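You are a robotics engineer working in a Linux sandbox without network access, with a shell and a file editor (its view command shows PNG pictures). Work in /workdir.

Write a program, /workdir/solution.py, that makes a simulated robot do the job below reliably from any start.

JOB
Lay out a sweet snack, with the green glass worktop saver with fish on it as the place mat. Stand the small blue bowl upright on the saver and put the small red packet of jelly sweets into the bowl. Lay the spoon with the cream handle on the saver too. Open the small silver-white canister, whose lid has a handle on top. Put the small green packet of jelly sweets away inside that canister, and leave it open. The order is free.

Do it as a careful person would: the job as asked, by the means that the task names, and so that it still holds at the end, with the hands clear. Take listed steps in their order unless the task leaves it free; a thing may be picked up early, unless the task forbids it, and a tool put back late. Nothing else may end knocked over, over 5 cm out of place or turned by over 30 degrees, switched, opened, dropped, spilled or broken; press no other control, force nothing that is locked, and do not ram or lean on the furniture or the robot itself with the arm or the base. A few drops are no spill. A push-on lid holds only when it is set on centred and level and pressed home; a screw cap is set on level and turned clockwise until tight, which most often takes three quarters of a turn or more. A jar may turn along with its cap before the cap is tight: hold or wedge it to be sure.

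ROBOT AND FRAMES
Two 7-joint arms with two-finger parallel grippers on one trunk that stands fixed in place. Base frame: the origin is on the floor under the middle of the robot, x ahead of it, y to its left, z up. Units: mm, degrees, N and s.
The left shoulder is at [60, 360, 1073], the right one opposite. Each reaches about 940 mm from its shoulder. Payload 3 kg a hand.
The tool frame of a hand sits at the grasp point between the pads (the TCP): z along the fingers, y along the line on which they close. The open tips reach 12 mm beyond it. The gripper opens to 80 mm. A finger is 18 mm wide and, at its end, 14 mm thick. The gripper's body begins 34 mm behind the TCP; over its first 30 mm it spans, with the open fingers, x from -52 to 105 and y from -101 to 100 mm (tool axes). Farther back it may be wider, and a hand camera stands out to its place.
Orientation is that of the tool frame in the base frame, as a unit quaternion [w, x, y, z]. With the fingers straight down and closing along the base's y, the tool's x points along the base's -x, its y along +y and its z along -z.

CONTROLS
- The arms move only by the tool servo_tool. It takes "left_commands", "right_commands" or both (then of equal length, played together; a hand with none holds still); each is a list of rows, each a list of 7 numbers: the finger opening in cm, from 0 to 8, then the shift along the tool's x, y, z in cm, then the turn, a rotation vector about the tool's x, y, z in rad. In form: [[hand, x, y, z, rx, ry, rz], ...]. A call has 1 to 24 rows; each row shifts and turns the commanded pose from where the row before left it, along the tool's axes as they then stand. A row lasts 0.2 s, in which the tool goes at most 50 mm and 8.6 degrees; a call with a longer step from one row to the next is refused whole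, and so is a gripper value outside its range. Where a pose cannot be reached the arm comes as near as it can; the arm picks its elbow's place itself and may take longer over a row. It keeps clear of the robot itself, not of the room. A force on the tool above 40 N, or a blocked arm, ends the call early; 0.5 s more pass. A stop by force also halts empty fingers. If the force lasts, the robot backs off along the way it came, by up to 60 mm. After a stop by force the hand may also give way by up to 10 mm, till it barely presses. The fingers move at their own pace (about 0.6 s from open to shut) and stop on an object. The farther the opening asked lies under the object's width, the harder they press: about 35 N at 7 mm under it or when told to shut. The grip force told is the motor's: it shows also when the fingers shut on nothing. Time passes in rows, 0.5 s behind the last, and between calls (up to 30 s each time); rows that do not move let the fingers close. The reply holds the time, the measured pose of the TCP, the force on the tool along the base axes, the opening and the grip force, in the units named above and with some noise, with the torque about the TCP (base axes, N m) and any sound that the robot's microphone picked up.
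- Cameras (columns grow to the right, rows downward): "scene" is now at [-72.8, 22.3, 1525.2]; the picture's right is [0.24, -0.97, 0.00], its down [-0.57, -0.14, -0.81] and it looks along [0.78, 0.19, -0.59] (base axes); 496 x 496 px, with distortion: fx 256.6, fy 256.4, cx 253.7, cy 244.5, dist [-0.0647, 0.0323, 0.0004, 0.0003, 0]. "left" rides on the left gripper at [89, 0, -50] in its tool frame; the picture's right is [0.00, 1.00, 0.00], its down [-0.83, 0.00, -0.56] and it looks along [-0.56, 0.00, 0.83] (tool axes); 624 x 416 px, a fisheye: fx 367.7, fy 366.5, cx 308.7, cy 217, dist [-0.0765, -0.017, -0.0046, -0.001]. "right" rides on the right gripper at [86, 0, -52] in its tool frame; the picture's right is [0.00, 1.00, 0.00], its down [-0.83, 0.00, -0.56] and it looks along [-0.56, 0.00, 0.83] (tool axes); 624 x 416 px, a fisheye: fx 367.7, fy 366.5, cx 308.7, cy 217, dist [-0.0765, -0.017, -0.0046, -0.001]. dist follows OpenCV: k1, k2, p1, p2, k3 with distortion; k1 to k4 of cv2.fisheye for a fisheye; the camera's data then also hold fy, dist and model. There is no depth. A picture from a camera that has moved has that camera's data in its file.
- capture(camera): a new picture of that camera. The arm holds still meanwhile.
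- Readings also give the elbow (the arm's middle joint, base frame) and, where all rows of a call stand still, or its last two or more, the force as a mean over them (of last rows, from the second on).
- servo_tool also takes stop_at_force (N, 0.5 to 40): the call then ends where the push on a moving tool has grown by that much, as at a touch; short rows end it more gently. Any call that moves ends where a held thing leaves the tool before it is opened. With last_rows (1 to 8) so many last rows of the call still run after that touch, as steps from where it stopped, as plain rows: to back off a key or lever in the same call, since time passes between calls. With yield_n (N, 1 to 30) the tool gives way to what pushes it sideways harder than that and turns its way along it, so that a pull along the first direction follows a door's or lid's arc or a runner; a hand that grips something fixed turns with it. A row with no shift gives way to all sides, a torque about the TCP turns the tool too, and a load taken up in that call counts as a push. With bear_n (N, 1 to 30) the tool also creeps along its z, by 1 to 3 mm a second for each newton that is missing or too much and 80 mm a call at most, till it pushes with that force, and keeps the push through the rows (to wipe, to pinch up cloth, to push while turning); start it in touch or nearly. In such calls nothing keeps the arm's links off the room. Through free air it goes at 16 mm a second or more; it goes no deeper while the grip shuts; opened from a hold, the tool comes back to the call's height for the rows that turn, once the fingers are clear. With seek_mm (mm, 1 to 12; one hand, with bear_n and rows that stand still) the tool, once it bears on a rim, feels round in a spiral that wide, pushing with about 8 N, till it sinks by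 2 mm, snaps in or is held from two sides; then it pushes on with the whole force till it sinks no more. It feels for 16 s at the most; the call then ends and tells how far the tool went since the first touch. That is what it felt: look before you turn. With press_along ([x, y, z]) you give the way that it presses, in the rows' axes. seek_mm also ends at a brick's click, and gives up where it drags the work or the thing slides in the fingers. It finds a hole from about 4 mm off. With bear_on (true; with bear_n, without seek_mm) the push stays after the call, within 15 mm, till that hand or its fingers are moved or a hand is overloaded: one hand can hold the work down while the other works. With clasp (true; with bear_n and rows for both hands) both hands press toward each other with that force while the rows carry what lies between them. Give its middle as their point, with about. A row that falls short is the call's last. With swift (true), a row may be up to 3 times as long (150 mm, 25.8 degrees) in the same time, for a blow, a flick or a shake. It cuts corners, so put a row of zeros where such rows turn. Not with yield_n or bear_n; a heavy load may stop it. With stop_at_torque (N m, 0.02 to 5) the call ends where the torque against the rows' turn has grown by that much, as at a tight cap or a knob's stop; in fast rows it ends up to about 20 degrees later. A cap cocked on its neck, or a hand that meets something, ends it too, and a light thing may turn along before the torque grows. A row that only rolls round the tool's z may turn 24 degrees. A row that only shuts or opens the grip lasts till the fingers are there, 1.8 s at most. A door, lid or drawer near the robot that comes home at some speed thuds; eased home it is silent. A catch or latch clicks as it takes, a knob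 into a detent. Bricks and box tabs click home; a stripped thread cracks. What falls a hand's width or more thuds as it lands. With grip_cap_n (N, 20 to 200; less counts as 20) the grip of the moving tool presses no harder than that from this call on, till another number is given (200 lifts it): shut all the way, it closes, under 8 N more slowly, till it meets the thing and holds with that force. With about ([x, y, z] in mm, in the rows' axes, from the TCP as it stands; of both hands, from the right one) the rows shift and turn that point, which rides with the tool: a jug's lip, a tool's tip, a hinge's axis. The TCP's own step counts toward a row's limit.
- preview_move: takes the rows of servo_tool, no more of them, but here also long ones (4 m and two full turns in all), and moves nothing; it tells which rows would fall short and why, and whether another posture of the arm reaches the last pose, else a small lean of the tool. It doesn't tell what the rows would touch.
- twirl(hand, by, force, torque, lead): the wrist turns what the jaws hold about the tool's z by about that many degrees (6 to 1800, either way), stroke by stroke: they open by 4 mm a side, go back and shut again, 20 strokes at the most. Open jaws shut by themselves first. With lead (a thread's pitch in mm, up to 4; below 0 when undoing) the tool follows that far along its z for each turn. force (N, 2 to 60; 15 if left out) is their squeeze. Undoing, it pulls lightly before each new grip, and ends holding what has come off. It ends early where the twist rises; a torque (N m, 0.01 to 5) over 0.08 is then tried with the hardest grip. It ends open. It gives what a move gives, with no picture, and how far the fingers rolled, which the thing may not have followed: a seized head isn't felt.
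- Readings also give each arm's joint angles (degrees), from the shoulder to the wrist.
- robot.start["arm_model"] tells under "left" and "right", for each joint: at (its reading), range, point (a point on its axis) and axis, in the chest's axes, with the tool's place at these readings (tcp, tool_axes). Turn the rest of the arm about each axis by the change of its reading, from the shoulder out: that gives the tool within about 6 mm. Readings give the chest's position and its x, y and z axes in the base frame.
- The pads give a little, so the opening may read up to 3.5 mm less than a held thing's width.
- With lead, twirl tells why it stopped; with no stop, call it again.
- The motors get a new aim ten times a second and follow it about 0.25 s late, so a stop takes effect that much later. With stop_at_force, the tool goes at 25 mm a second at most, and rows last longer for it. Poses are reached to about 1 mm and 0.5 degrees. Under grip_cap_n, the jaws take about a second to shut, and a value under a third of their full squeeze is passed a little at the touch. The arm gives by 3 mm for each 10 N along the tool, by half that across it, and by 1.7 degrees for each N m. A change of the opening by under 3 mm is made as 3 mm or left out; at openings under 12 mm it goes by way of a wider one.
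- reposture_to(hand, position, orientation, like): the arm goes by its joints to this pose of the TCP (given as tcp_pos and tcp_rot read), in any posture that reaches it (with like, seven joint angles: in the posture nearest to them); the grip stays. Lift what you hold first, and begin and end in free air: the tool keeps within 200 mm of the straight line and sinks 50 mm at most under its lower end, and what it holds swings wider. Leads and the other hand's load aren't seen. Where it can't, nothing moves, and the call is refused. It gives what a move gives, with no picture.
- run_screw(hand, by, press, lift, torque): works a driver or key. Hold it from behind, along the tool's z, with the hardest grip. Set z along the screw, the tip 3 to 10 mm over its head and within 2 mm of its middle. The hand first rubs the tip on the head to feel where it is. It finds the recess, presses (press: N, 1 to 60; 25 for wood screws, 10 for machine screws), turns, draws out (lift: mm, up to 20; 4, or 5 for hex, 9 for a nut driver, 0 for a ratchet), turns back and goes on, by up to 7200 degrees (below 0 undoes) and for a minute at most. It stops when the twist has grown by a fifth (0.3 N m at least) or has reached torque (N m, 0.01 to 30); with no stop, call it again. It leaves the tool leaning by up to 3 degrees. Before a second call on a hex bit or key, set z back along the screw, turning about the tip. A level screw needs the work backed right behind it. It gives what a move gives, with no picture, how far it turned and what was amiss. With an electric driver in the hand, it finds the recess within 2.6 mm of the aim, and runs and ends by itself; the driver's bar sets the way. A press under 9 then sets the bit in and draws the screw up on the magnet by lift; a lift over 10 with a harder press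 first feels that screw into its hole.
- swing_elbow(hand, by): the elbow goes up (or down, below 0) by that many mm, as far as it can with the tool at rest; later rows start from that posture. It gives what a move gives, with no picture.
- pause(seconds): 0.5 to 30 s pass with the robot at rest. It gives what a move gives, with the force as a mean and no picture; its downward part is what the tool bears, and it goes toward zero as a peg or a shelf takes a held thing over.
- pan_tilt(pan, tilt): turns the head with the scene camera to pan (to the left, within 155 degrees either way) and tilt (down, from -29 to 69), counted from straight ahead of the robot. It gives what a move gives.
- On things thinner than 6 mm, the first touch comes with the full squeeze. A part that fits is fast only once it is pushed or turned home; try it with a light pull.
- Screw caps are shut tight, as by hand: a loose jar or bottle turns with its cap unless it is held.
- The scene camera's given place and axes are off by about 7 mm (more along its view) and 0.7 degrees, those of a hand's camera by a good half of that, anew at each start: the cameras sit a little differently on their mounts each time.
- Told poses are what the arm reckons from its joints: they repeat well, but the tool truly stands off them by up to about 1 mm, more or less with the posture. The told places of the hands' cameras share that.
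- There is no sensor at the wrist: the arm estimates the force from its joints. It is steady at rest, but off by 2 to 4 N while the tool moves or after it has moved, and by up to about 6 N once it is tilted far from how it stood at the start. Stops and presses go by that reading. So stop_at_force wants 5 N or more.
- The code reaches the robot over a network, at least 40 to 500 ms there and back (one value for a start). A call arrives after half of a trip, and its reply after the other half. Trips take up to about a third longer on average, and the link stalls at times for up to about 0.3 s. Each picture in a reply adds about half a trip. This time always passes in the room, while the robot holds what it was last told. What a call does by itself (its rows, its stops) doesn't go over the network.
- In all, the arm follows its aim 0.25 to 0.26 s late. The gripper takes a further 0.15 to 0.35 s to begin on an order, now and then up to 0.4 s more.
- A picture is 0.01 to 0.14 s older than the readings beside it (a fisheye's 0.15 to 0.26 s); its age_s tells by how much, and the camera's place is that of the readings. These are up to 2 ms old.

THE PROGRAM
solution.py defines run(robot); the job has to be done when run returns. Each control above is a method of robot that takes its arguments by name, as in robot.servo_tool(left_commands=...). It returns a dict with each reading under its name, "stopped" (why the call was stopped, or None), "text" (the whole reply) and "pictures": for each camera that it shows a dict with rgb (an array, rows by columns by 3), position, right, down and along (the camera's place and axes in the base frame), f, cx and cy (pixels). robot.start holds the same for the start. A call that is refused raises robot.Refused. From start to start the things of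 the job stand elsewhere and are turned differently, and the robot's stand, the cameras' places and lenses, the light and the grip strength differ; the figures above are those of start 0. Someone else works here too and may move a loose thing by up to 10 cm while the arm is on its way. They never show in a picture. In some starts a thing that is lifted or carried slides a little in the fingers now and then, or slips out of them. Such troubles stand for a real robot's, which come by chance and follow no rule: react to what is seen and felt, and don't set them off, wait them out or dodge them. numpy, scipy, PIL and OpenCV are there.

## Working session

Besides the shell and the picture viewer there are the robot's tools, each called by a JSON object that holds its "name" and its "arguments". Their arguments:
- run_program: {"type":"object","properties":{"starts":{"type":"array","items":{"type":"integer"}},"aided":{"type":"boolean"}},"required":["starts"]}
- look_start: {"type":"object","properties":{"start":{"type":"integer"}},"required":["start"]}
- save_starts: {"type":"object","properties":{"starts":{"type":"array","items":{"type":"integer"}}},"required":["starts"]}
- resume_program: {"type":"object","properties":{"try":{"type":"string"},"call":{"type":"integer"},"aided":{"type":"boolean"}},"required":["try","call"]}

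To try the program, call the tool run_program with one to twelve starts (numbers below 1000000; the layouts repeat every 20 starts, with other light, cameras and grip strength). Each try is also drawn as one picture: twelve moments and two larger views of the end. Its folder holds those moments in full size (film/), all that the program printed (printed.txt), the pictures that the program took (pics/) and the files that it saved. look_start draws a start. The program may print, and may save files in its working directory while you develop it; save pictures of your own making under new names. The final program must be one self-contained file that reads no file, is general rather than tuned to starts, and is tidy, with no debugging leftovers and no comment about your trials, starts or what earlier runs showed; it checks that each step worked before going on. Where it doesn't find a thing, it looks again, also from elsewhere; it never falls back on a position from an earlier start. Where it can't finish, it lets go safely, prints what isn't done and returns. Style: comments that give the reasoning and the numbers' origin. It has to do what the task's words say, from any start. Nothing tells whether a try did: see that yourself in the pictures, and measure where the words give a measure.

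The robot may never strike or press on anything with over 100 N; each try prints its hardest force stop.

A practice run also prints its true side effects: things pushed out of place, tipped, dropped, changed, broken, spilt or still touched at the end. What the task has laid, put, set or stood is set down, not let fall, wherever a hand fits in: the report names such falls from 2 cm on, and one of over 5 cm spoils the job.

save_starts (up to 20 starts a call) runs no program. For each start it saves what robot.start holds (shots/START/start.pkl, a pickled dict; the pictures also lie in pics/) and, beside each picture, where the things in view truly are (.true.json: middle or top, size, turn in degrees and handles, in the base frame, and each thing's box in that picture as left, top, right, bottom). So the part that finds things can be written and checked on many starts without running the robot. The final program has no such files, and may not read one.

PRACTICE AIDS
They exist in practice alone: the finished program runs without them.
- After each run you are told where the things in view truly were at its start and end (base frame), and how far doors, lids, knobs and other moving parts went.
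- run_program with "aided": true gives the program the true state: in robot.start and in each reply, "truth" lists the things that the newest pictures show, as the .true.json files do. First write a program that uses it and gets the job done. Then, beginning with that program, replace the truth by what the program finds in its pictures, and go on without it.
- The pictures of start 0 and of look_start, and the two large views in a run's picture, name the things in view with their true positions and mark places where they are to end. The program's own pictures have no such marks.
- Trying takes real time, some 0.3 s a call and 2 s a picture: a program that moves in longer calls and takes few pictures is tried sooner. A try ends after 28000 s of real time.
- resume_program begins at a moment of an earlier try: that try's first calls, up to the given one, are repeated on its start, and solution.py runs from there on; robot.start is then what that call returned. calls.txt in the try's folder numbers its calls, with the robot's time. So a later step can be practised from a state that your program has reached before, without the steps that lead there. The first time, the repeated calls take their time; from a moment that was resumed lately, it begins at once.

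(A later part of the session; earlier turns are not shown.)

View /workdir/v/m_scene_0.png

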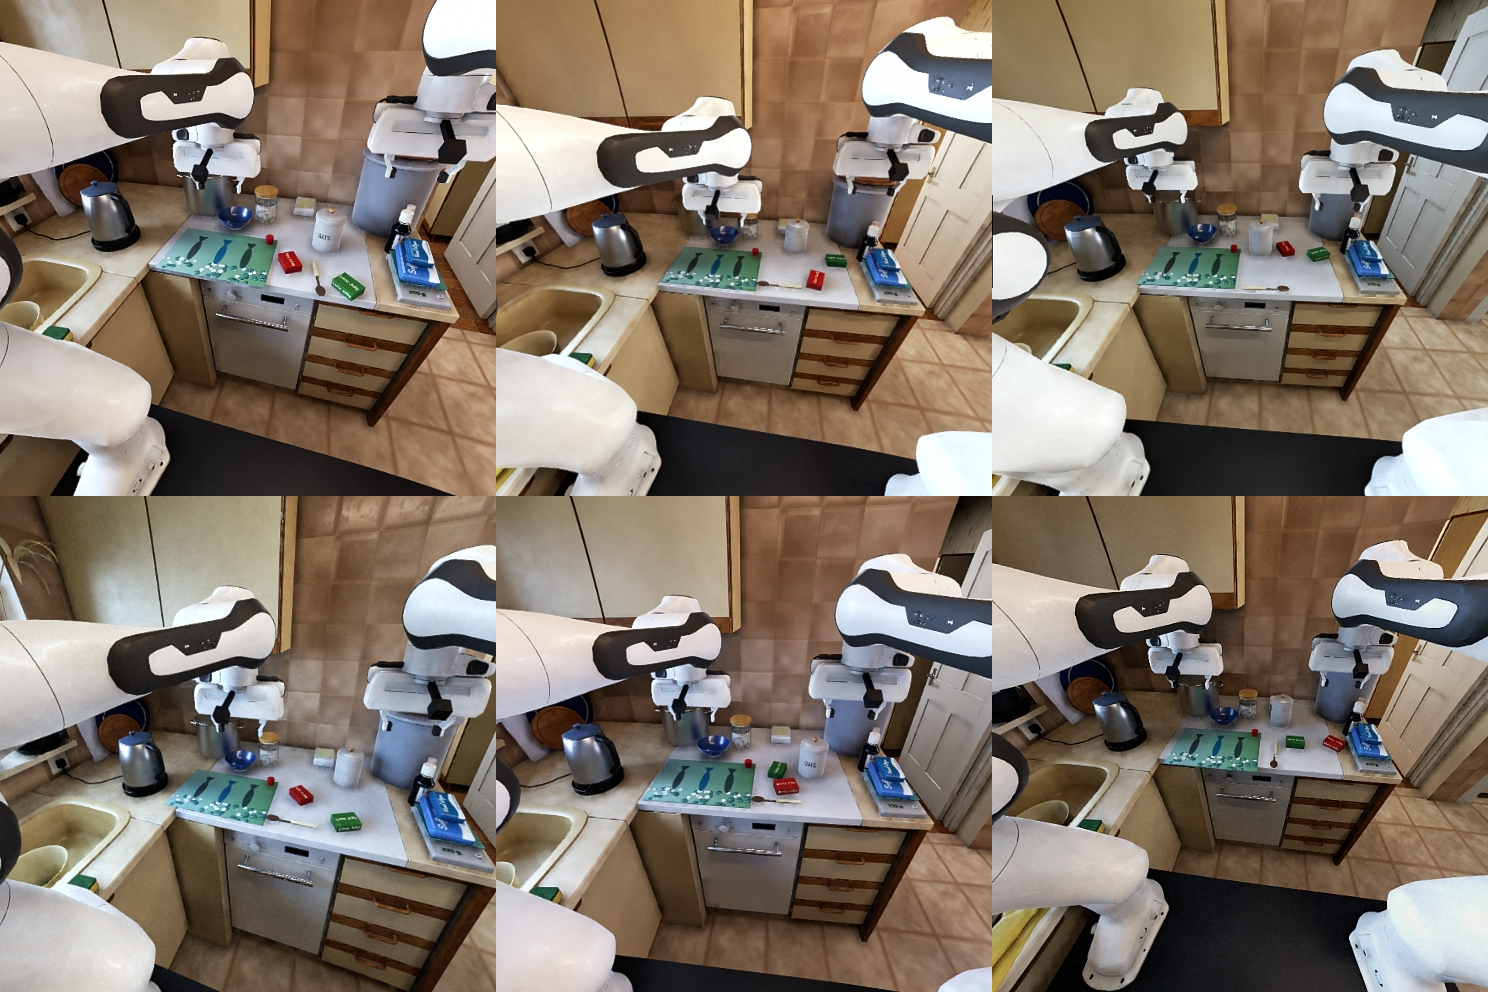

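View /workdir/v/m_left_0.png

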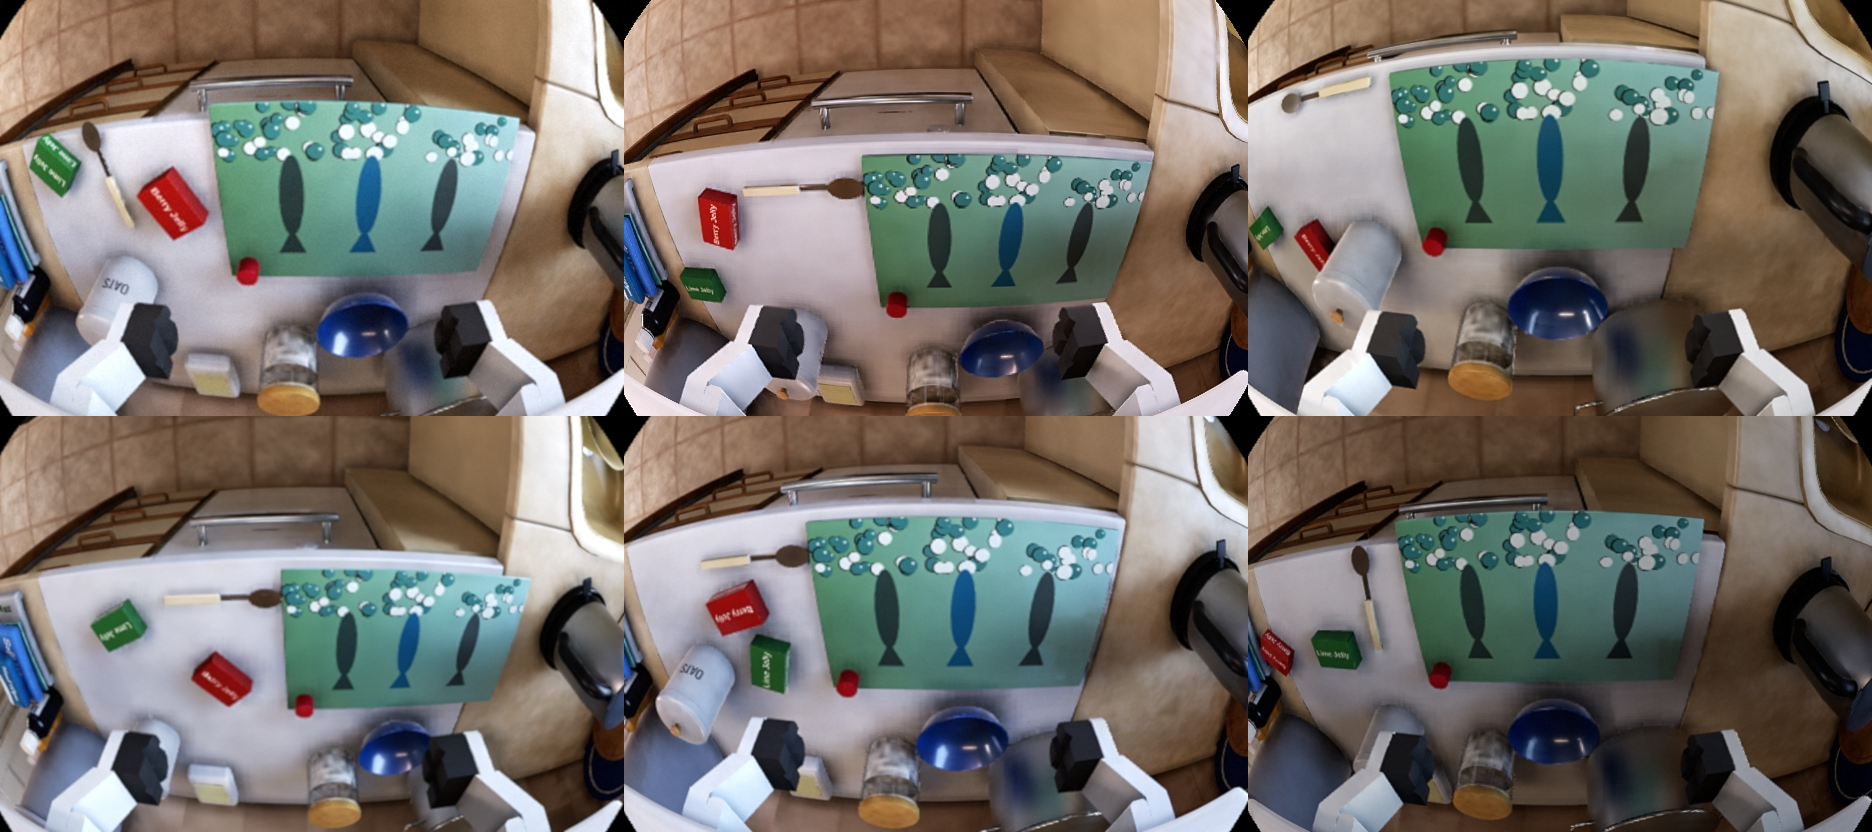

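View /workdir/v/m_right_0.png

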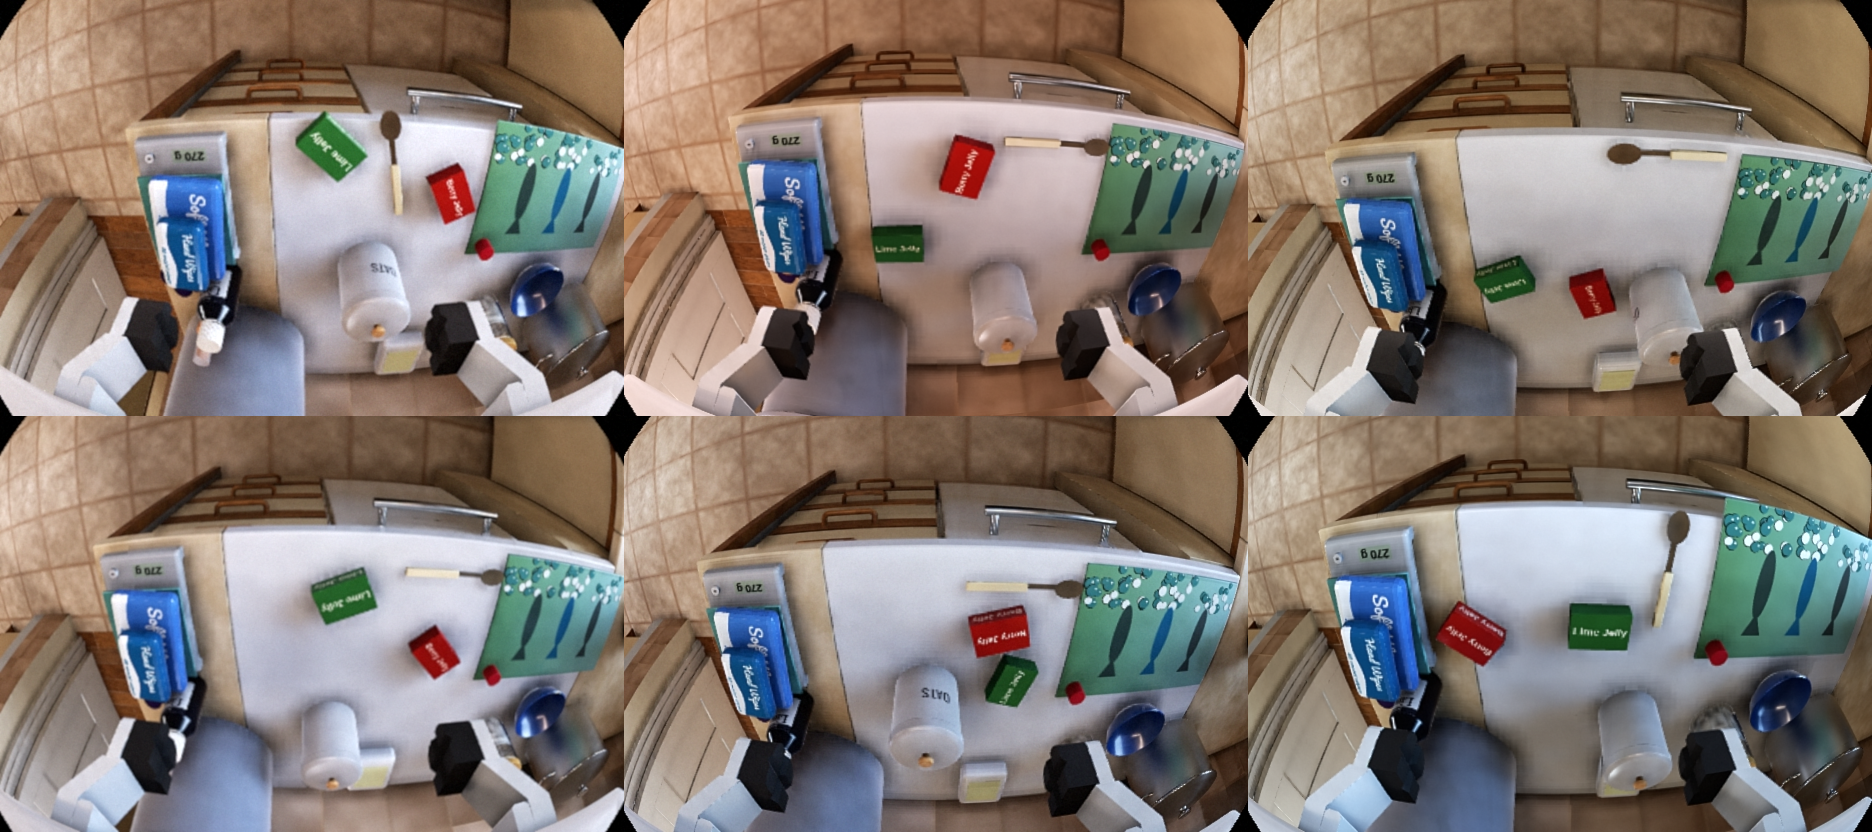

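```bash
cd /workdir; python3 -c "
import json,pickle
for s in range(20):
    th={}
    for c in ['scene','left','right']:
        for t in json.load(open(f'shots/{s}/pics/000_{c}.true.json'))['things']:
            th[(t['name'],tuple(t.get('centre',t.get('top',[0]))))]=t
    d=pickle.load(open(f'shots/{s}/start.pkl','rb'))
    print('---',s,d['left_tcp_pos'],d['right_tcp_pos'],d['head pan, tilt'])
    for k,t in sorted(th.items()):
        if 'size' not in t: print('   ',t); continue
        print('   ',t['name'][:12],[int(a) for a in t['centre']],t['yaw'], '' if s>1 else t['size'],t['tilt'] or '')
"
```

```text
--- 0 [485.4, 249.5, 1266.9] [456.6, -162.8, 1348.8] [13.7, 36.2]
    bottle top [765, 165, 931] 0.0 [32.0, 32.0, 30.0] 
    canister [810, -55, 977] -107.0 [106.0, 106.0, 135.0] 
    cereal bowl [870, 340, 938] 0.0 [150.0, 143.0, 56.0] 
    dessert spoo [609, -31, 914] -168.0 [181.0, 32.0, 9.0] 
    glass workto [655, 335, 913] 0.0 [270.0, 400.0, 6.0] 
    jelly packet [577, -129, 925] -134.0 [85.0, 60.0, 30.0] 
    jelly packet [652, 70, 925] 29.0 [85.0, 60.0, 30.0] 
--- 1 [459.5, 157.0, 1261.6] [481.1, -213.1, 1360.7] [7.7, 32.8]
    canister [891, -90, 977] 160.0 [106.0, 106.0, 135.0] 
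    cereal bowl [905, 277, 938] 0.0 [150.0, 143.0, 56.0] 
    dessert spoo [599, -18, 914] 90.0 [181.0, 32.0, 9.0] 
    glass workto [690, 272, 913] 0.0 [270.0, 400.0, 6.0] 
    jelly packet [639, -165, 925] 164.0 [85.0, 60.0, 30.0] 
    jelly packet [787, -274, 925] 92.0 [85.0, 60.0, 30.0] 
--- 2 [568.8, 296.3, 1271.9] [448.1, -184.4, 1312.5] [4.5, 33.3]
    bottle top [800, 123, 931] 0.0  
    canister [826, -1, 977] 3.0  
    cereal bowl [905, 298, 938] 0.0  
    dessert spoo [562, -26, 914] -89.0  
    glass workto [690, 293, 913] 0.0  
    jelly packet [787, -269, 925] -66.0  
    jelly packet [822, -120, 925] 20.0  
    {'name': 'kettle lid', 'centre': [650.0, 692.0, 1135.0], 'handles': [[652.0, 709.0, 1158.0]], 'moves': 'turns', 'axis': [0.98, -0.17, 0.0], 'pivot': [639.0, 630.0, 1135.0], 'now': -0.0, 'shut_open': [0.0, 82.0]}
--- 3 [434.6, 215.7, 1320.3] [461.6, -148.4, 1354.8] [16.1, 25.4]
    canister [924, -101, 977] 45.0  
    cereal bowl [905, 390, 938] 0.0  
    dessert spoo [599, 95, 914] 90.0  
    glass workto [690, 385, 913] 0.0  
    jelly packet [638, -89, 925] -68.0  
    jelly packet [747, 79, 925] 42.0  
--- 4 [522.6, 217.3, 1270.6] [454.4, -171.5, 1326.2] [4.5, 29.1]
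    canister [796, -173, 977] -108.0  
    cereal bowl [905, 270, 938] 0.0  
    dessert spoo [599, -25, 914] 90.0  
    glass workto [690, 265, 913] 0.0  
    jelly packet [670, -62, 925] -76.0  
    jelly packet [772, -31, 925] 163.0  
    lid [796, -173, 1053] -108.0  
--- 5 [481.4, 244.3, 1289.3] [510.4, -193.8, 1304.8] [6.5, 38.0]
    canister [899, -62, 977] 48.0  
    cereal bowl [858, 240, 938] 0.0  
    dessert spoo [624, -36, 914] 176.0  
    glass workto [643, 235, 913] 0.0  
    jelly packet [710, -129, 925] 88.0  
    jelly packet [723, -314, 925] -128.0  
--- 6 [545.2, 341.4, 1270.8] [459.3, -156.0, 1364.4] [9.7, 34.1]
    canister [726, 16, 977] 51.0  
    cereal bowl [905, 349, 938] 0.0  
    dessert spoo [599, 54, 914] 90.0  
    glass workto [690, 344, 913] 0.0  
    jelly packet [614, -131, 925] 178.0  
    jelly packet [719, -124, 925] 92.0  
    {'name': 'kettle lid', 'centre': [650.0, 742.0, 1135.0], 'handles': [[652.0, 759.0, 1158.0]], 'moves': 'turns', 'axis': [0.98, -0.17, 0.0], 'pivot': [639.0, 680.0, 1135.0], 'now': -0.0, 'shut_open': [0.0, 82.0], 'box': [664, 245, 667, 259]}
    lid [726, 16, 1053] 51.0  
--- 7 [504.3, 234.7, 1280.3] [606.1, -285.7, 1285.2] [12.8, 33.5]
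    bread crock  [1045, -355, 1223] 0.0  
    canister [811, -184, 977] 115.0  
    cereal bowl [905, 253, 938] 0.0  
    dessert spoo [573, -77, 914] 79.0  
    glass workto [690, 248, 913] 0.0  
    jelly packet [688, -228, 925] 87.0  
    jelly packet [713, -47, 925] 93.0  
    kitchen scal [670, -407, 929] 0.0  
    {'name': 'kitchen scale tare button', 'centre': [582.0, -452.0, 938.0], 'moves': 'slides', 'axis': [0.0, 0.0, -1.0], 'now': -0.0, 'shut_open': [0.0, 3.0], 'box': [154, 63, 170, 80]}
    lid [811, -184, 1053] 115.0  
    medicine bot [833, -366, 996] -50.0  
    medicine bot [833, -366, 1068] -50.0  
    sun lotion b [883, -390, 992] 20.0  
    {'name': 'wipes pack', 'centre': [700.0, -400.0, 964.0], 'corners': [[617.0, -338.0, 971.0], [606.0, -443.0, 971.0], [783.0, -462.0, 971.0], [794.0, -357.0, 971.0]], 'top_z': 979.0, 'box': [153, 84, 261, 241]}
    {'name': 'wipes pack', 'centre': [725.0, -405.0, 994.0], 'corners': [[666.0, -365.0, 994.0], [659.0, -431.0, 994.0], [784.0, -445.0, 994.0], [791.0, -379.0, 994.0]], 'top_z': 1010.0, 'box': [164, 141, 236, 254]}
    wooden platt [1045, -355, 1245] 0.0  
--- 8 [575.1, 324.5, 1267.8] [588.9, -146.9, 1293.8] [9.0, 34.8]
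    bottle top [811, 165, 931] 0.0  
    canister [888, -43, 977] 137.0  
    cereal bowl [916, 340, 938] 0.0  
    dessert spoo [617, -11, 914] -85.0  
    glass workto [701, 335, 913] 0.0  
    jelly packet [712, 22, 925] 42.0  
    jelly packet [749, -113, 925] 58.0  
    kitchen scal [720, -357, 929] 0.0  
    {'name': 'kitchen scale tare button', 'centre': [632.0, -402.0, 938.0], 'moves': 'slides', 'axis': [0.0, 0.0, -1.0], 'now': -0.0, 'shut_open': [0.0, 3.0], 'box': [108, 118, 120, 131]}
    lid [888, -43, 1053] 137.0  
    medicine bot [883, -316, 1068] -50.0  
    {'name': 'wipes pack', 'centre': [750.0, -350.0, 964.0], 'corners': [[667.0, -288.0, 971.0], [656.0, -393.0, 971.0], [833.0, -412.0, 971.0], [844.0, -307.0, 971.0]], 'top_z': 979.0, 'box': [109, 137, 202, 269]}
    {'name': 'wipes pack', 'centre': [775.0, -355.0, 994.0], 'corners': [[716.0, -315.0, 994.0], [709.0, -381.0, 994.0], [834.0, -395.0, 994.0], [841.0, -329.0, 994.0]], 'top_z': 1010.0, 'box': [117, 189, 181, 281]}
--- 9 [491.4, 216.6, 1282.5] [494.2, -160.1, 1297.3] [11.1, 30.8]
    canister [762, 39, 977] -179.0  
    cereal bowl [905, 315, 938] 0.0  
    dessert spoo [620, -85, 914] -9.0  
    glass workto [654, 315, 913] 4.0  
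    jelly packet [597, -264, 925] -142.0  
    jelly packet [789, -112, 925] 94.0  
    lid [762, 39, 1053] -179.0  
--- 10 [462.0, 278.0, 1257.4] [519.8, -193.7, 1363.9] [10.9, 33.9]
    canister [840, -43, 977] -129.0  
    cereal bowl [905, 279, 938] 0.0  
    dessert spoo [607, 1, 914] 4.0  
    glass workto [690, 274, 913] 0.0  
    jelly packet [661, -213, 925] -114.0  
    jelly packet [837, -167, 925] 173.0  
--- 11 [545.4, 253.1, 1355.9] [580.6, -111.5, 1278.0] [6.0, 27.5]
    canister [904, 41, 977] 104.0  
    cereal bowl [905, 306, 938] 0.0  
    dessert spoo [599, 11, 914] 90.0  
    glass workto [690, 301, 913] 0.0  
    jelly packet [717, -13, 925] -56.0  
    jelly packet [754, -192, 925] 7.0  
    kitchen scal [670, -357, 929] 0.0  
    {'name': 'kitchen scale tare button', 'centre': [582.0, -402.0, 938.0], 'moves': 'slides', 'axis': [0.0, 0.0, -1.0], 'now': -0.0, 'shut_open': [0.0, 3.0], 'box': [81, 98, 94, 114]}
    lid [904, 41, 1053] 104.0  
    medicine bot [833, -316, 996] -50.0  
    medicine bot [833, -316, 1068] -50.0  
    {'name': 'wipes pack', 'centre': [700.0, -350.0, 964.0], 'corners': [[617.0, -288.0, 971.0], [606.0, -393.0, 971.0], [783.0, -412.0, 971.0], [794.0, -307.0, 971.0]], 'top_z': 979.0, 'box': [77, 113, 178, 255]}
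    {'name': 'wipes pack', 'centre': [725.0, -355.0, 994.0], 'corners': [[666.0, -315.0, 994.0], [659.0, -381.0, 994.0], [784.0, -395.0, 994.0], [791.0, -329.0, 994.0]], 'top_z': 1010.0, 'box': [87, 167, 154, 268]}
--- 12 [444.8, 194.8, 1345.8] [584.3, -200.0, 1286.5] [5.1, 35.8]
    canister [814, -60, 977] -7.0  
    cereal bowl [905, 292, 938] 0.0  
    dessert spoo [620, -46, 914] 153.0  
    glass workto [690, 287, 913] 0.0  
    jelly packet [630, -202, 925] -131.0  
    jelly packet [814, -184, 925] 115.0  
    kitchen scal [670, -357, 929] 0.0  
    {'name': 'kitchen scale tare button', 'centre': [582.0, -402.0, 938.0], 'moves': 'slides', 'axis': [0.0, 0.0, -1.0], 'now': -0.0, 'shut_open': [0.0, 3.0], 'box': [133, 79, 148, 93]}
    lid [814, -60, 1053] -7.0  
    medicine bot [833, -316, 996] -50.0  
    medicine bot [833, -316, 1068] -50.0  
    {'name': 'wipes pack', 'centre': [700.0, -350.0, 964.0], 'corners': [[617.0, -288.0, 971.0], [606.0, -393.0, 971.0], [783.0, -412.0, 971.0], [794.0, -307.0, 971.0]], 'top_z': 979.0, 'box': [130, 96, 235, 247]}
    {'name': 'wipes pack', 'centre': [725.0, -355.0, 994.0], 'corners': [[666.0, -315.0, 994.0], [659.0, -381.0, 994.0], [784.0, -395.0, 994.0], [791.0, -329.0, 994.0]], 'top_z': 1010.0, 'box': [142, 153, 211, 260]}
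--- 13 [585.0, 350.8, 1292.0] [454.8, -169.6, 1257.3] [10.1, 36.5]
    bottle top [800, 214, 931] 0.0  
    canister [883, -6, 977] 117.0  
    cereal bowl [905, 389, 938] 0.0  
    dessert spoo [613, 1, 914] -112.0  
    glass workto [690, 384, 913] 0.0  
    jelly packet [596, -236, 925] 5.0  
    jelly packet [745, 55, 925] -106.0  
    {'name': 'kettle lid', 'centre': [650.0, 742.0, 1135.0], 'handles': [[652.0, 759.0, 1158.0]], 'moves': 'turns', 'axis': [0.98, -0.17, 0.0], 'pivot': [639.0, 680.0, 1135.0], 'now': -0.0, 'shut_open': [0.0, 82.0]}
    {'name': 'kitchen scale tare button', 'centre': [582.0, -452.0, 938.0], 'moves': 'slides', 'axis': [0.0, 0.0, -1.0], 'now': -0.0, 'shut_open': [0.0, 3.0], 'box': [99, 189, 110, 200]}
    {'name': 'wipes pack', 'centre': [700.0, -400.0, 964.0], 'corners': [[617.0, -338.0, 971.0], [606.0, -443.0, 971.0], [783.0, -462.0, 971.0], [794.0, -357.0, 971.0]], 'top_z': 979.0, 'box': [103, 214, 196, 326]}
    {'name': 'wipes pack', 'centre': [725.0, -405.0, 994.0], 'corners': [[666.0, -365.0, 994.0], [659.0, -431.0, 994.0], [784.0, -445.0, 994.0], [791.0, -379.0, 994.0]], 'top_z': 1010.0, 'box': [113, 260, 178, 334]}
--- 14 [584.9, 348.0, 1257.7] [471.7, -112.2, 1302.1] [15.7, 42.6]
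    bottle top [800, 134, 931] 0.0  
    canister [804, 6, 977] 4.0  
    cereal bowl [905, 309, 938] 0.0  
    dessert spoo [582, -47, 914] 95.0  
    glass workto [690, 304, 913] 0.0  
    jelly packet [720, -123, 925] -144.0  
    jelly packet [850, -107, 925] -166.0  
    lid [804, 6, 1053] 4.0  
--- 15 [430.7, 334.1, 1298.3] [603.3, -125.9, 1257.8] [11.7, 28.9]
    canister [871, 71, 977] -90.0  
    cereal bowl [905, 397, 938] 0.0  
    dessert spoo [599, 102, 914] 90.0  
    glass workto [644, 423, 913] 2.0  
    jelly packet [782, -78, 925] -102.0  
    jelly packet [783, -192, 925] -143.0  
    kitchen scal [670, -357, 929] 0.0  
    {'name': 'kitchen scale tare button', 'centre': [582.0, -402.0, 938.0], 'moves': 'slides', 'axis': [0.0, 0.0, -1.0], 'now': -0.0, 'shut_open': [0.0, 3.0], 'box': [72, 82, 86, 99]}
    lid [871, 71, 1053] -90.0  
    medicine bot [833, -316, 996] -50.0  
    medicine bot [833, -316, 1068] -50.0  
    sun lotion b [883, -340, 992] 20.0  
    {'name': 'wipes pack', 'centre': [700.0, -350.0, 964.0], 'corners': [[617.0, -288.0, 971.0], [606.0, -393.0, 971.0], [783.0, -412.0, 971.0], [794.0, -307.0, 971.0]], 'top_z': 979.0, 'box': [66, 92, 176, 252]}
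    {'name': 'wipes pack', 'centre': [725.0, -355.0, 994.0], 'corners': [[666.0, -315.0, 994.0], [659.0, -381.0, 994.0], [784.0, -395.0, 994.0], [791.0, -329.0, 994.0]], 'top_z': 1010.0, 'box': [75, 153, 148, 265]}
--- 16 [455.8, 166.6, 1289.7] [426.2, -231.4, 1345.8] [4.4, 39.9]
    canister [809, -166, 977] 93.0  
    cereal bowl [955, 317, 938] 0.0  
    dessert spoo [717, 4, 914] -118.0  
    glass workto [740, 312, 913] 0.0  
    jelly packet [628, -171, 925] -147.0  
    jelly packet [741, -284, 925] 168.0  
--- 17 [512.8, 285.0, 1341.3] [463.8, -142.5, 1346.8] [5.1, 30.0]
    canister [763, -77, 977] -176.0  
    cereal bowl [858, 290, 938] 0.0  
    dessert spoo [553, -5, 914] 90.0  
    glass workto [643, 285, 913] 0.0  
    jelly packet [625, -265, 925] 43.0  
    jelly packet [761, -205, 925] -16.0  
    lid [763, -77, 1053] -176.0  
--- 18 [523.7, 242.6, 1328.0] [493.1, -176.1, 1315.7] [7.3, 43.7]
    canister [850, -28, 977] -9.0  
    cereal bowl [905, 332, 938] 0.0  
    dessert spoo [599, 37, 914] 90.0  
    glass workto [690, 327, 913] 0.0  
    jelly packet [634, -180, 925] 23.0  
    jelly packet [743, 25, 925] -94.0  
--- 19 [465.5, 242.4, 1285.1] [537.9, -137.8, 1301.1] [7.5, 29.3]
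    canister [855, 14, 977] 162.0  
    cereal bowl [905, 335, 938] 0.0  
    dessert spoo [633, 96, 914] 4.0  
    glass workto [690, 330, 913] 0.0  
    jelly packet [601, -235, 925] -114.0  
    jelly packet [768, -114, 925] 33.0  
    lid [855, 14, 1053] 162.0  
    medicine bot [833, -366, 1068] -50.0  
    {'name': 'wipes pack', 'centre': [725.0, -405.0, 994.0], 'corners': [[666.0, -365.0, 994.0], [659.0, -431.0, 994.0], [784.0, -445.0, 994.0], [791.0, -379.0, 994.0]], 'top_z': 1010.0, 'box': [86, 184, 148, 275]}
```

{"name": "look_start", "arguments": {"start": 7}}

```text
time: 0.0
left_tcp_pos: [504.3, 234.7, 1280.3]
left_tcp_rot: [0.0, 0.0, 1.0, 0.0]
left_ft_force: [0.0, 0.0, 0.0]
left_ft_torque: [0.0, 0.0, 0.0]
left_width: 80.0
left_gripper_force: 0.1
left_joint angles: [5.8, -16.5, 8.1, 105.5, 2.3, 90.8, 13.7]
left_elbow: [47.9, 350.0, 1399.0]
right_tcp_pos: [606.1, -285.7, 1285.2]
right_tcp_rot: [0.0, 0.001, 1.0, 0.0]
right_ft_force: [0.0, 0.0, 0.0]
right_ft_torque: [0.0, 0.0, 0.0]
right_width: 80.0
right_gripper_force: 0.0
right_joint angles: [5.8, 0.3, 2.0, 86.5, 0.0, 93.2, 7.8]
right_elbow: [142.9, -349.1, 1389.0]
chest position: [0.0, -0.0, 1072.8]
chest axes: [[1.0, 0.0, 0.0], [0.0, 1.0, 0.0], [0.0, 0.0, 1.0]]
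head pan, tilt: [12.8, 33.5]
pictures: runs/002_start7/pics/000_scene.png, runs/002_start7/pics/000_right.png, runs/002_start7/pics/000_left.png
```

```bash
cd /workdir; python3 -c "
import json,pickle
for s in [7,4]:
  for c in ['scene','left','right']:
    for t in json.load(open(f'shots/{s}/pics/000_{c}.true.json'))['things']:
        if c=='right': print(t)
"; ls runs runs/*; python3 -c "
from PIL import Image
a=Image.open('runs/002_start7/pics/000_right.png'); a.resize((1248,832),Image.LANCZOS).save('v/a.png')
a=Image.open('shots/7/pics/000_scene.png'); a.crop((130,130,470,360)).resize((1360,920),Image.LANCZOS).save('v/b.png')"
```

```text
{'name': 'cereal bowl', 'centre': [905.0, 253.0, 938.0], 'size': [150.0, 143.0, 56.0], 'yaw': 0.0, 'tilt': 0, 'foot_top_z': [910.0, 966.0], 'box': [550, 238, 607, 306]}
{'name': 'glass worktop saver', 'centre': [690.0, 248.0, 913.0], 'size': [270.0, 400.0, 6.0], 'yaw': 0.0, 'tilt': 0, 'foot_top_z': [910.0, 916.0], 'box': [495, 56, 661, 230]}
{'name': 'jelly packet', 'centre': [713.0, -47.0, 925.0], 'size': [85.0, 60.0, 30.0], 'yaw': 93.0, 'tilt': 0, 'foot_top_z': [910.0, 940.0], 'box': [448, 140, 516, 194]}
{'name': 'dessert spoon', 'centre': [573.0, -77.0, 914.0], 'size': [181.0, 32.0, 9.0], 'yaw': 79.0, 'tilt': 0, 'foot_top_z': [910.0, 919.0], 'box': [408, 38, 530, 97]}
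{'name': 'canister', 'centre': [811.0, -184.0, 977.0], 'size': [106.0, 106.0, 135.0], 'yaw': 115.0, 'tilt': 0, 'foot_top_z': [910.0, 1045.0], 'box': [341, 189, 431, 277]}
{'name': 'jelly packet', 'centre': [688.0, -228.0, 925.0], 'size': [85.0, 60.0, 30.0], 'yaw': 87.0, 'tilt': 0, 'foot_top_z': [910.0, 940.0], 'box': [318, 117, 395, 174]}
{'name': 'medicine bottle cap', 'centre': [833.0, -366.0, 1068.0], 'size': [40.0, 40.0, 36.0], 'yaw': -50.0, 'tilt': 0, 'foot_top_z': [1050.0, 1086.0], 'box': [215, 294, 256, 341]}
{'name': 'lid', 'centre': [811.0, -184.0, 1053.0], 'size': [112.0, 112.0, 44.0], 'yaw': 115.0, 'tilt': 0, 'foot_top_z': [1031.0, 1075.0], 'handles': [[811.0, -184.0, 1070.0]], 'box': [347, 242, 443, 322]}
{'name': 'wipes pack', 'centre': [725.0, -405.0, 994.0], 'corners': [[666.0, -365.0, 994.0], [659.0, -431.0, 994.0], [784.0, -445.0, 994.0], [791.0, -379.0, 994.0]], 'top_z': 1010.0, 'box': [164, 141, 236, 254]}
{'name': 'wipes pack', 'centre': [700.0, -400.0, 964.0], 'corners': [[617.0, -338.0, 971.0], [606.0, -443.0, 971.0], [783.0, -462.0, 971.0], [794.0, -357.0, 971.0]], 'top_z': 979.0, 'box': [153, 84, 261, 241]}
{'name': 'kitchen scale', 'centre': [670.0, -407.0, 929.0], 'size': [230.0, 150.0, 39.0], 'yaw': 0.0, 'tilt': 0, 'foot_top_z': [910.0, 949.0], 'box': [128, 37, 276, 220]}
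{'name': 'kitchen scale tare button', 'centre': [582.0, -452.0, 938.0], 'moves': 'slides', 'axis': [0.0, 0.0, -1.0], 'now': -0.0, 'shut_open': [0.0, 3.0], 'box': [154, 63, 170, 80]}
{'name': 'medicine bottle', 'centre': [833.0, -366.0, 996.0], 'size': [68.0, 68.0, 173.0], 'yaw': -50.0, 'tilt': 0, 'foot_top_z': [910.0, 1083.0], 'box': [214, 220, 275, 306]}
{'name': 'sun lotion bottle', 'centre': [883.0, -390.0, 992.0], 'size': [50.0, 35.0, 165.0], 'yaw': 20.0, 'tilt': 0, 'foot_top_z': [910.0, 1075.0], 'box': [206, 295, 236, 360]}
{'name': 'wooden platter', 'centre': [1045.0, -355.0, 1245.0], 'size': [270.0, 270.0, 22.0], 'yaw': 0.0, 'tilt': 0, 'foot_top_z': [1234.0, 1256.0], 'box': [170, 461, 338, 488]}
{'name': 'bread crock lid', 'centre': [1045.0, -355.0, 1223.0], 'size': [304.0, 304.0, 22.0], 'yaw': 0.0, 'tilt': 0, 'foot_top_z': [1212.0, 1234.0], 'box': [144, 432, 372, 486]}
{'name': 'cereal bowl', 'centre': [905.0, 270.0, 938.0], 'size': [150.0, 143.0, 56.0], 'yaw': 0.0, 'tilt': 0, 'foot_top_z': [910.0, 966.0], 'box': [480, 284, 543, 343]}
{'name': 'glass worktop saver', 'centre': [690.0, 265.0, 913.0], 'size': [270.0, 400.0, 6.0], 'yaw': 0.0, 'tilt': 0, 'foot_top_z': [910.0, 916.0], 'box': [430, 145, 614, 282]}
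{'name': 'jelly packet', 'centre': [670.0, -62.0, 925.0], 'size': [85.0, 60.0, 30.0], 'yaw': -76.0, 'tilt': 0, 'foot_top_z': [910.0, 940.0], 'box': [345, 189, 407, 243]}
{'name': 'dessert spoon', 'centre': [599.0, -25.0, 914.0], 'size': [181.0, 32.0, 9.0], 'yaw': 90.0, 'tilt': 0, 'foot_top_z': [910.0, 919.0], 'box': [343, 160, 461, 184]}
{'name': 'canister', 'centre': [796.0, -173.0, 977.0], 'size': [106.0, 106.0, 135.0], 'yaw': -108.0, 'tilt': 0, 'foot_top_z': [910.0, 1045.0], 'box': [266, 248, 338, 315]}
{'name': 'jelly packet', 'centre': [772.0, -31.0, 925.0], 'size': [85.0, 60.0, 30.0], 'yaw': 163.0, 'tilt': 0, 'foot_top_z': [910.0, 940.0], 'box': [360, 238, 415, 294]}
{'name': 'lid', 'centre': [796.0, -173.0, 1053.0], 'size': [112.0, 112.0, 44.0], 'yaw': -108.0, 'tilt': 0, 'foot_top_z': [1031.0, 1075.0], 'handles': [[796.0, -173.0, 1070.0]], 'box': [264, 301, 341, 355]}
runs:
002_start7

runs/002_start7:
pics
```

View /workdir/v/a.png

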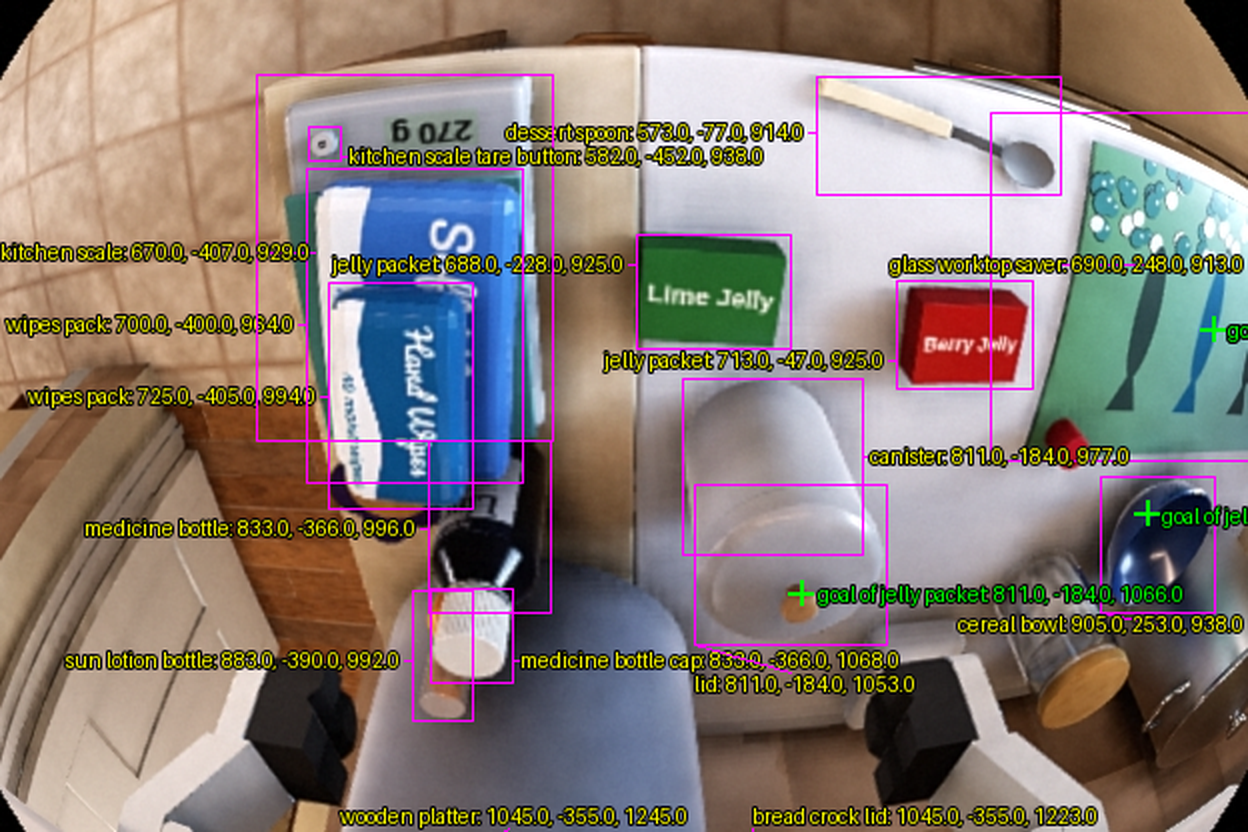

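View /workdir/v/m_scene_1.png

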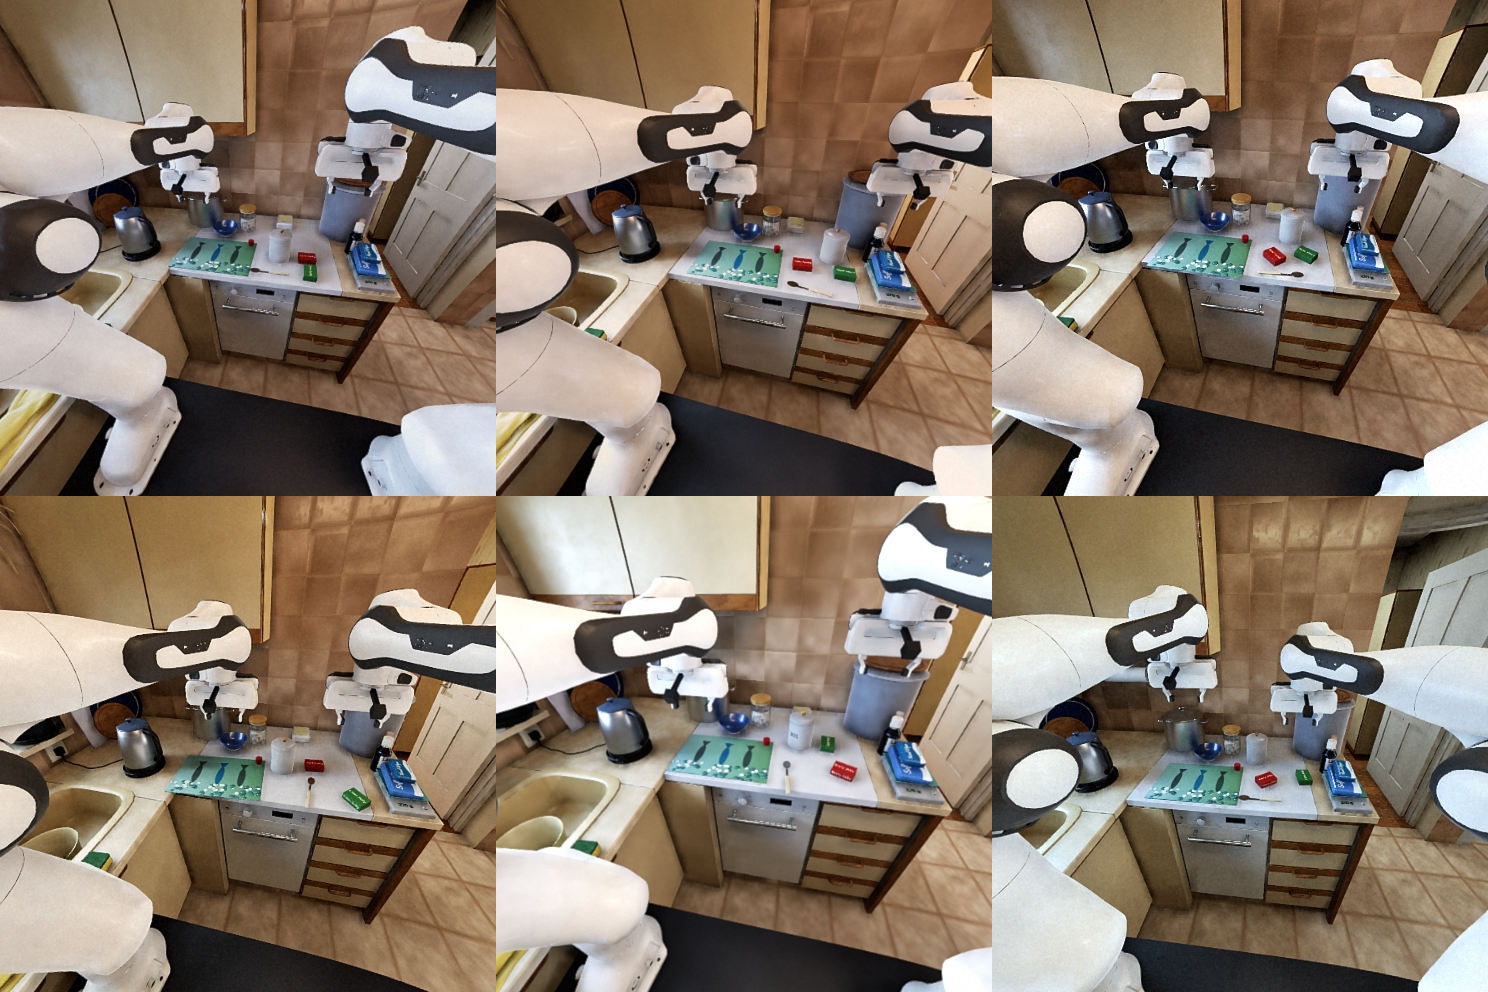

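```bash
mkdir -p /workdir/dev && cd /workdir && cat > dev/base.py <<'EOF'
import numpy as np, cv2, pickle, time
from scipy.spatial.transform import Rotation as Rot

def quat_to_R(q): return Rot.from_quat([q[1],q[2],q[3],q[0]]).as_matrix()
def R_to_quat(R):
    x,y,z,w=Rot.from_matrix(R).as_quat(); return [float(w),float(x),float(y),float(z)]
def rot(axis,deg):
    v=np.zeros(3); v['xyz'.index(axis)]=np.radians(deg); return Rot.from_rotvec(v).as_matrix()
DOWN=np.diag([1.,-1.,-1.])   # camera on the far (+x) side
def tool(yaw,tilt=0,roll=0):
    """yaw: where the camera side points; tilt>0: fingers lean toward camera side (camera goes up)"""
    return rot('z',yaw)@rot('y',-tilt)@rot('x',roll)@DOWN
class Arm:
    def __init__(s,robot,side):
        s.r=robot; s.side=side; s.grip=8.0; s.take(robot.start)
    def take(s,rep):
        s.rep=rep; s.p=np.array(rep[s.side+'_tcp_pos'],float); s.R=quat_to_R(rep[s.side+'_tcp_rot'])
        s.width=rep[s.side+'_width']; s.q=rep[s.side+'_joint angles']; s.F=np.array(rep[s.side+'_ft_force'])
    def rows(s,way,step=40,turn=8):
        p,R=s.p,s.R; rows=[]
        for p1,R1 in way:
            p1=np.array(p1,float); rv=Rot.from_matrix(R.T@R1).as_rotvec()
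            n=max(1,int(np.ceil(max(np.linalg.norm(p1-p)/step,np.degrees(np.linalg.norm(rv))/turn))))
            d=(p1-p)/n; dR=Rot.from_rotvec(rv/n).as_matrix()
            for i in range(n):
                rows.append([s.grip]+list(map(float,R.T@d/10))+list(map(float,rv/n))); R=R@dR
            p=p1
        return rows
    def go(s,*way,step=40,turn=8,**kw):
        rows=s.rows(way,step,turn)
        for i in range(0,len(rows),24):
            rep=s.r.servo_tool(**{s.side+'_commands':rows[i:i+24]},**kw); s.take(rep)
            if rep['stopped']: break
        print(s.side,'go',np.round(way[-1][0],1),'err',np.round(s.p-way[-1][0],1),round(np.degrees(Rot.from_matrix(s.R.T@way[-1][1]).magnitude()),2),'q',s.q,'F',s.F,'w',s.width,'t',rep['time'],rep['stopped'] or '',list(rep.get('pictures',{})))
        return rep
    def hand(s,mm,n=1,**kw):
        s.grip=mm/10; rep=s.r.servo_tool(**{s.side+'_commands':[[s.grip,0,0,0,0,0,0]]*n},**kw); s.take(rep)
        print(s.side,'hand',mm,'->',s.width,rep[s.side+'_gripper_force'],s.F,rep['stopped'] or ''); return rep
    def look(s,name=None):
        rep=s.r.capture(camera=s.side); s.take(rep)
        if name: pickle.dump(rep,open(name+'.pkl','wb'))
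        return rep['pictures'][s.side]
EOF
cat > dev/e1.py <<'EOF'
def run(robot):
    L,R=Arm(robot,'left'),Arm(robot,'right')
    print([k for k in robot.start], [m for m in dir(robot) if not m.startswith('_')])
    print(robot.start.get('truth'))
    rep=L.go(([450,400,1280],tool(90)))
    print(rep['text']); print([k for k in rep])
    rep=L.go(([450,400,1280],tool(0)))
    rep=robot.preview_move(left_commands=L.rows([([1000,400,1100],tool(0))],step=100)); print(rep)
    rep=L.go(([720,340,1120],tool(0,34)))
    L.look('bowl_top'); print(L.rep['text'])
    rep=L.go(([740,340,1010],tool(0,70)))
    L.look('bowl_side')
    rep=L.go(([600,340,1200],tool(0,0)))
    rep=R.go(([500,-300,1250],tool(-90)))
    rep=R.go(([500,-300,1250],tool(0)))
    rep=R.go(([500,-300,1250],tool(20,30)))
    rep=R.go(([760,-70,1170],tool(20,34)))
    R.look('can_top')
    rep=R.go(([700,-90,1060],tool(20,80)))
    R.look('can_side')
    rep=R.go(([520,-90,1150],tool(90,90)))
    R.look('hand_side')
    rep=L.go(([520,150,1150],tool(0,0)))
    R.look('hand_side2')
    robot.capture(camera='scene')
EOF
cat dev/base.py dev/e1.py > solution.py
```

```text
(no output)
```

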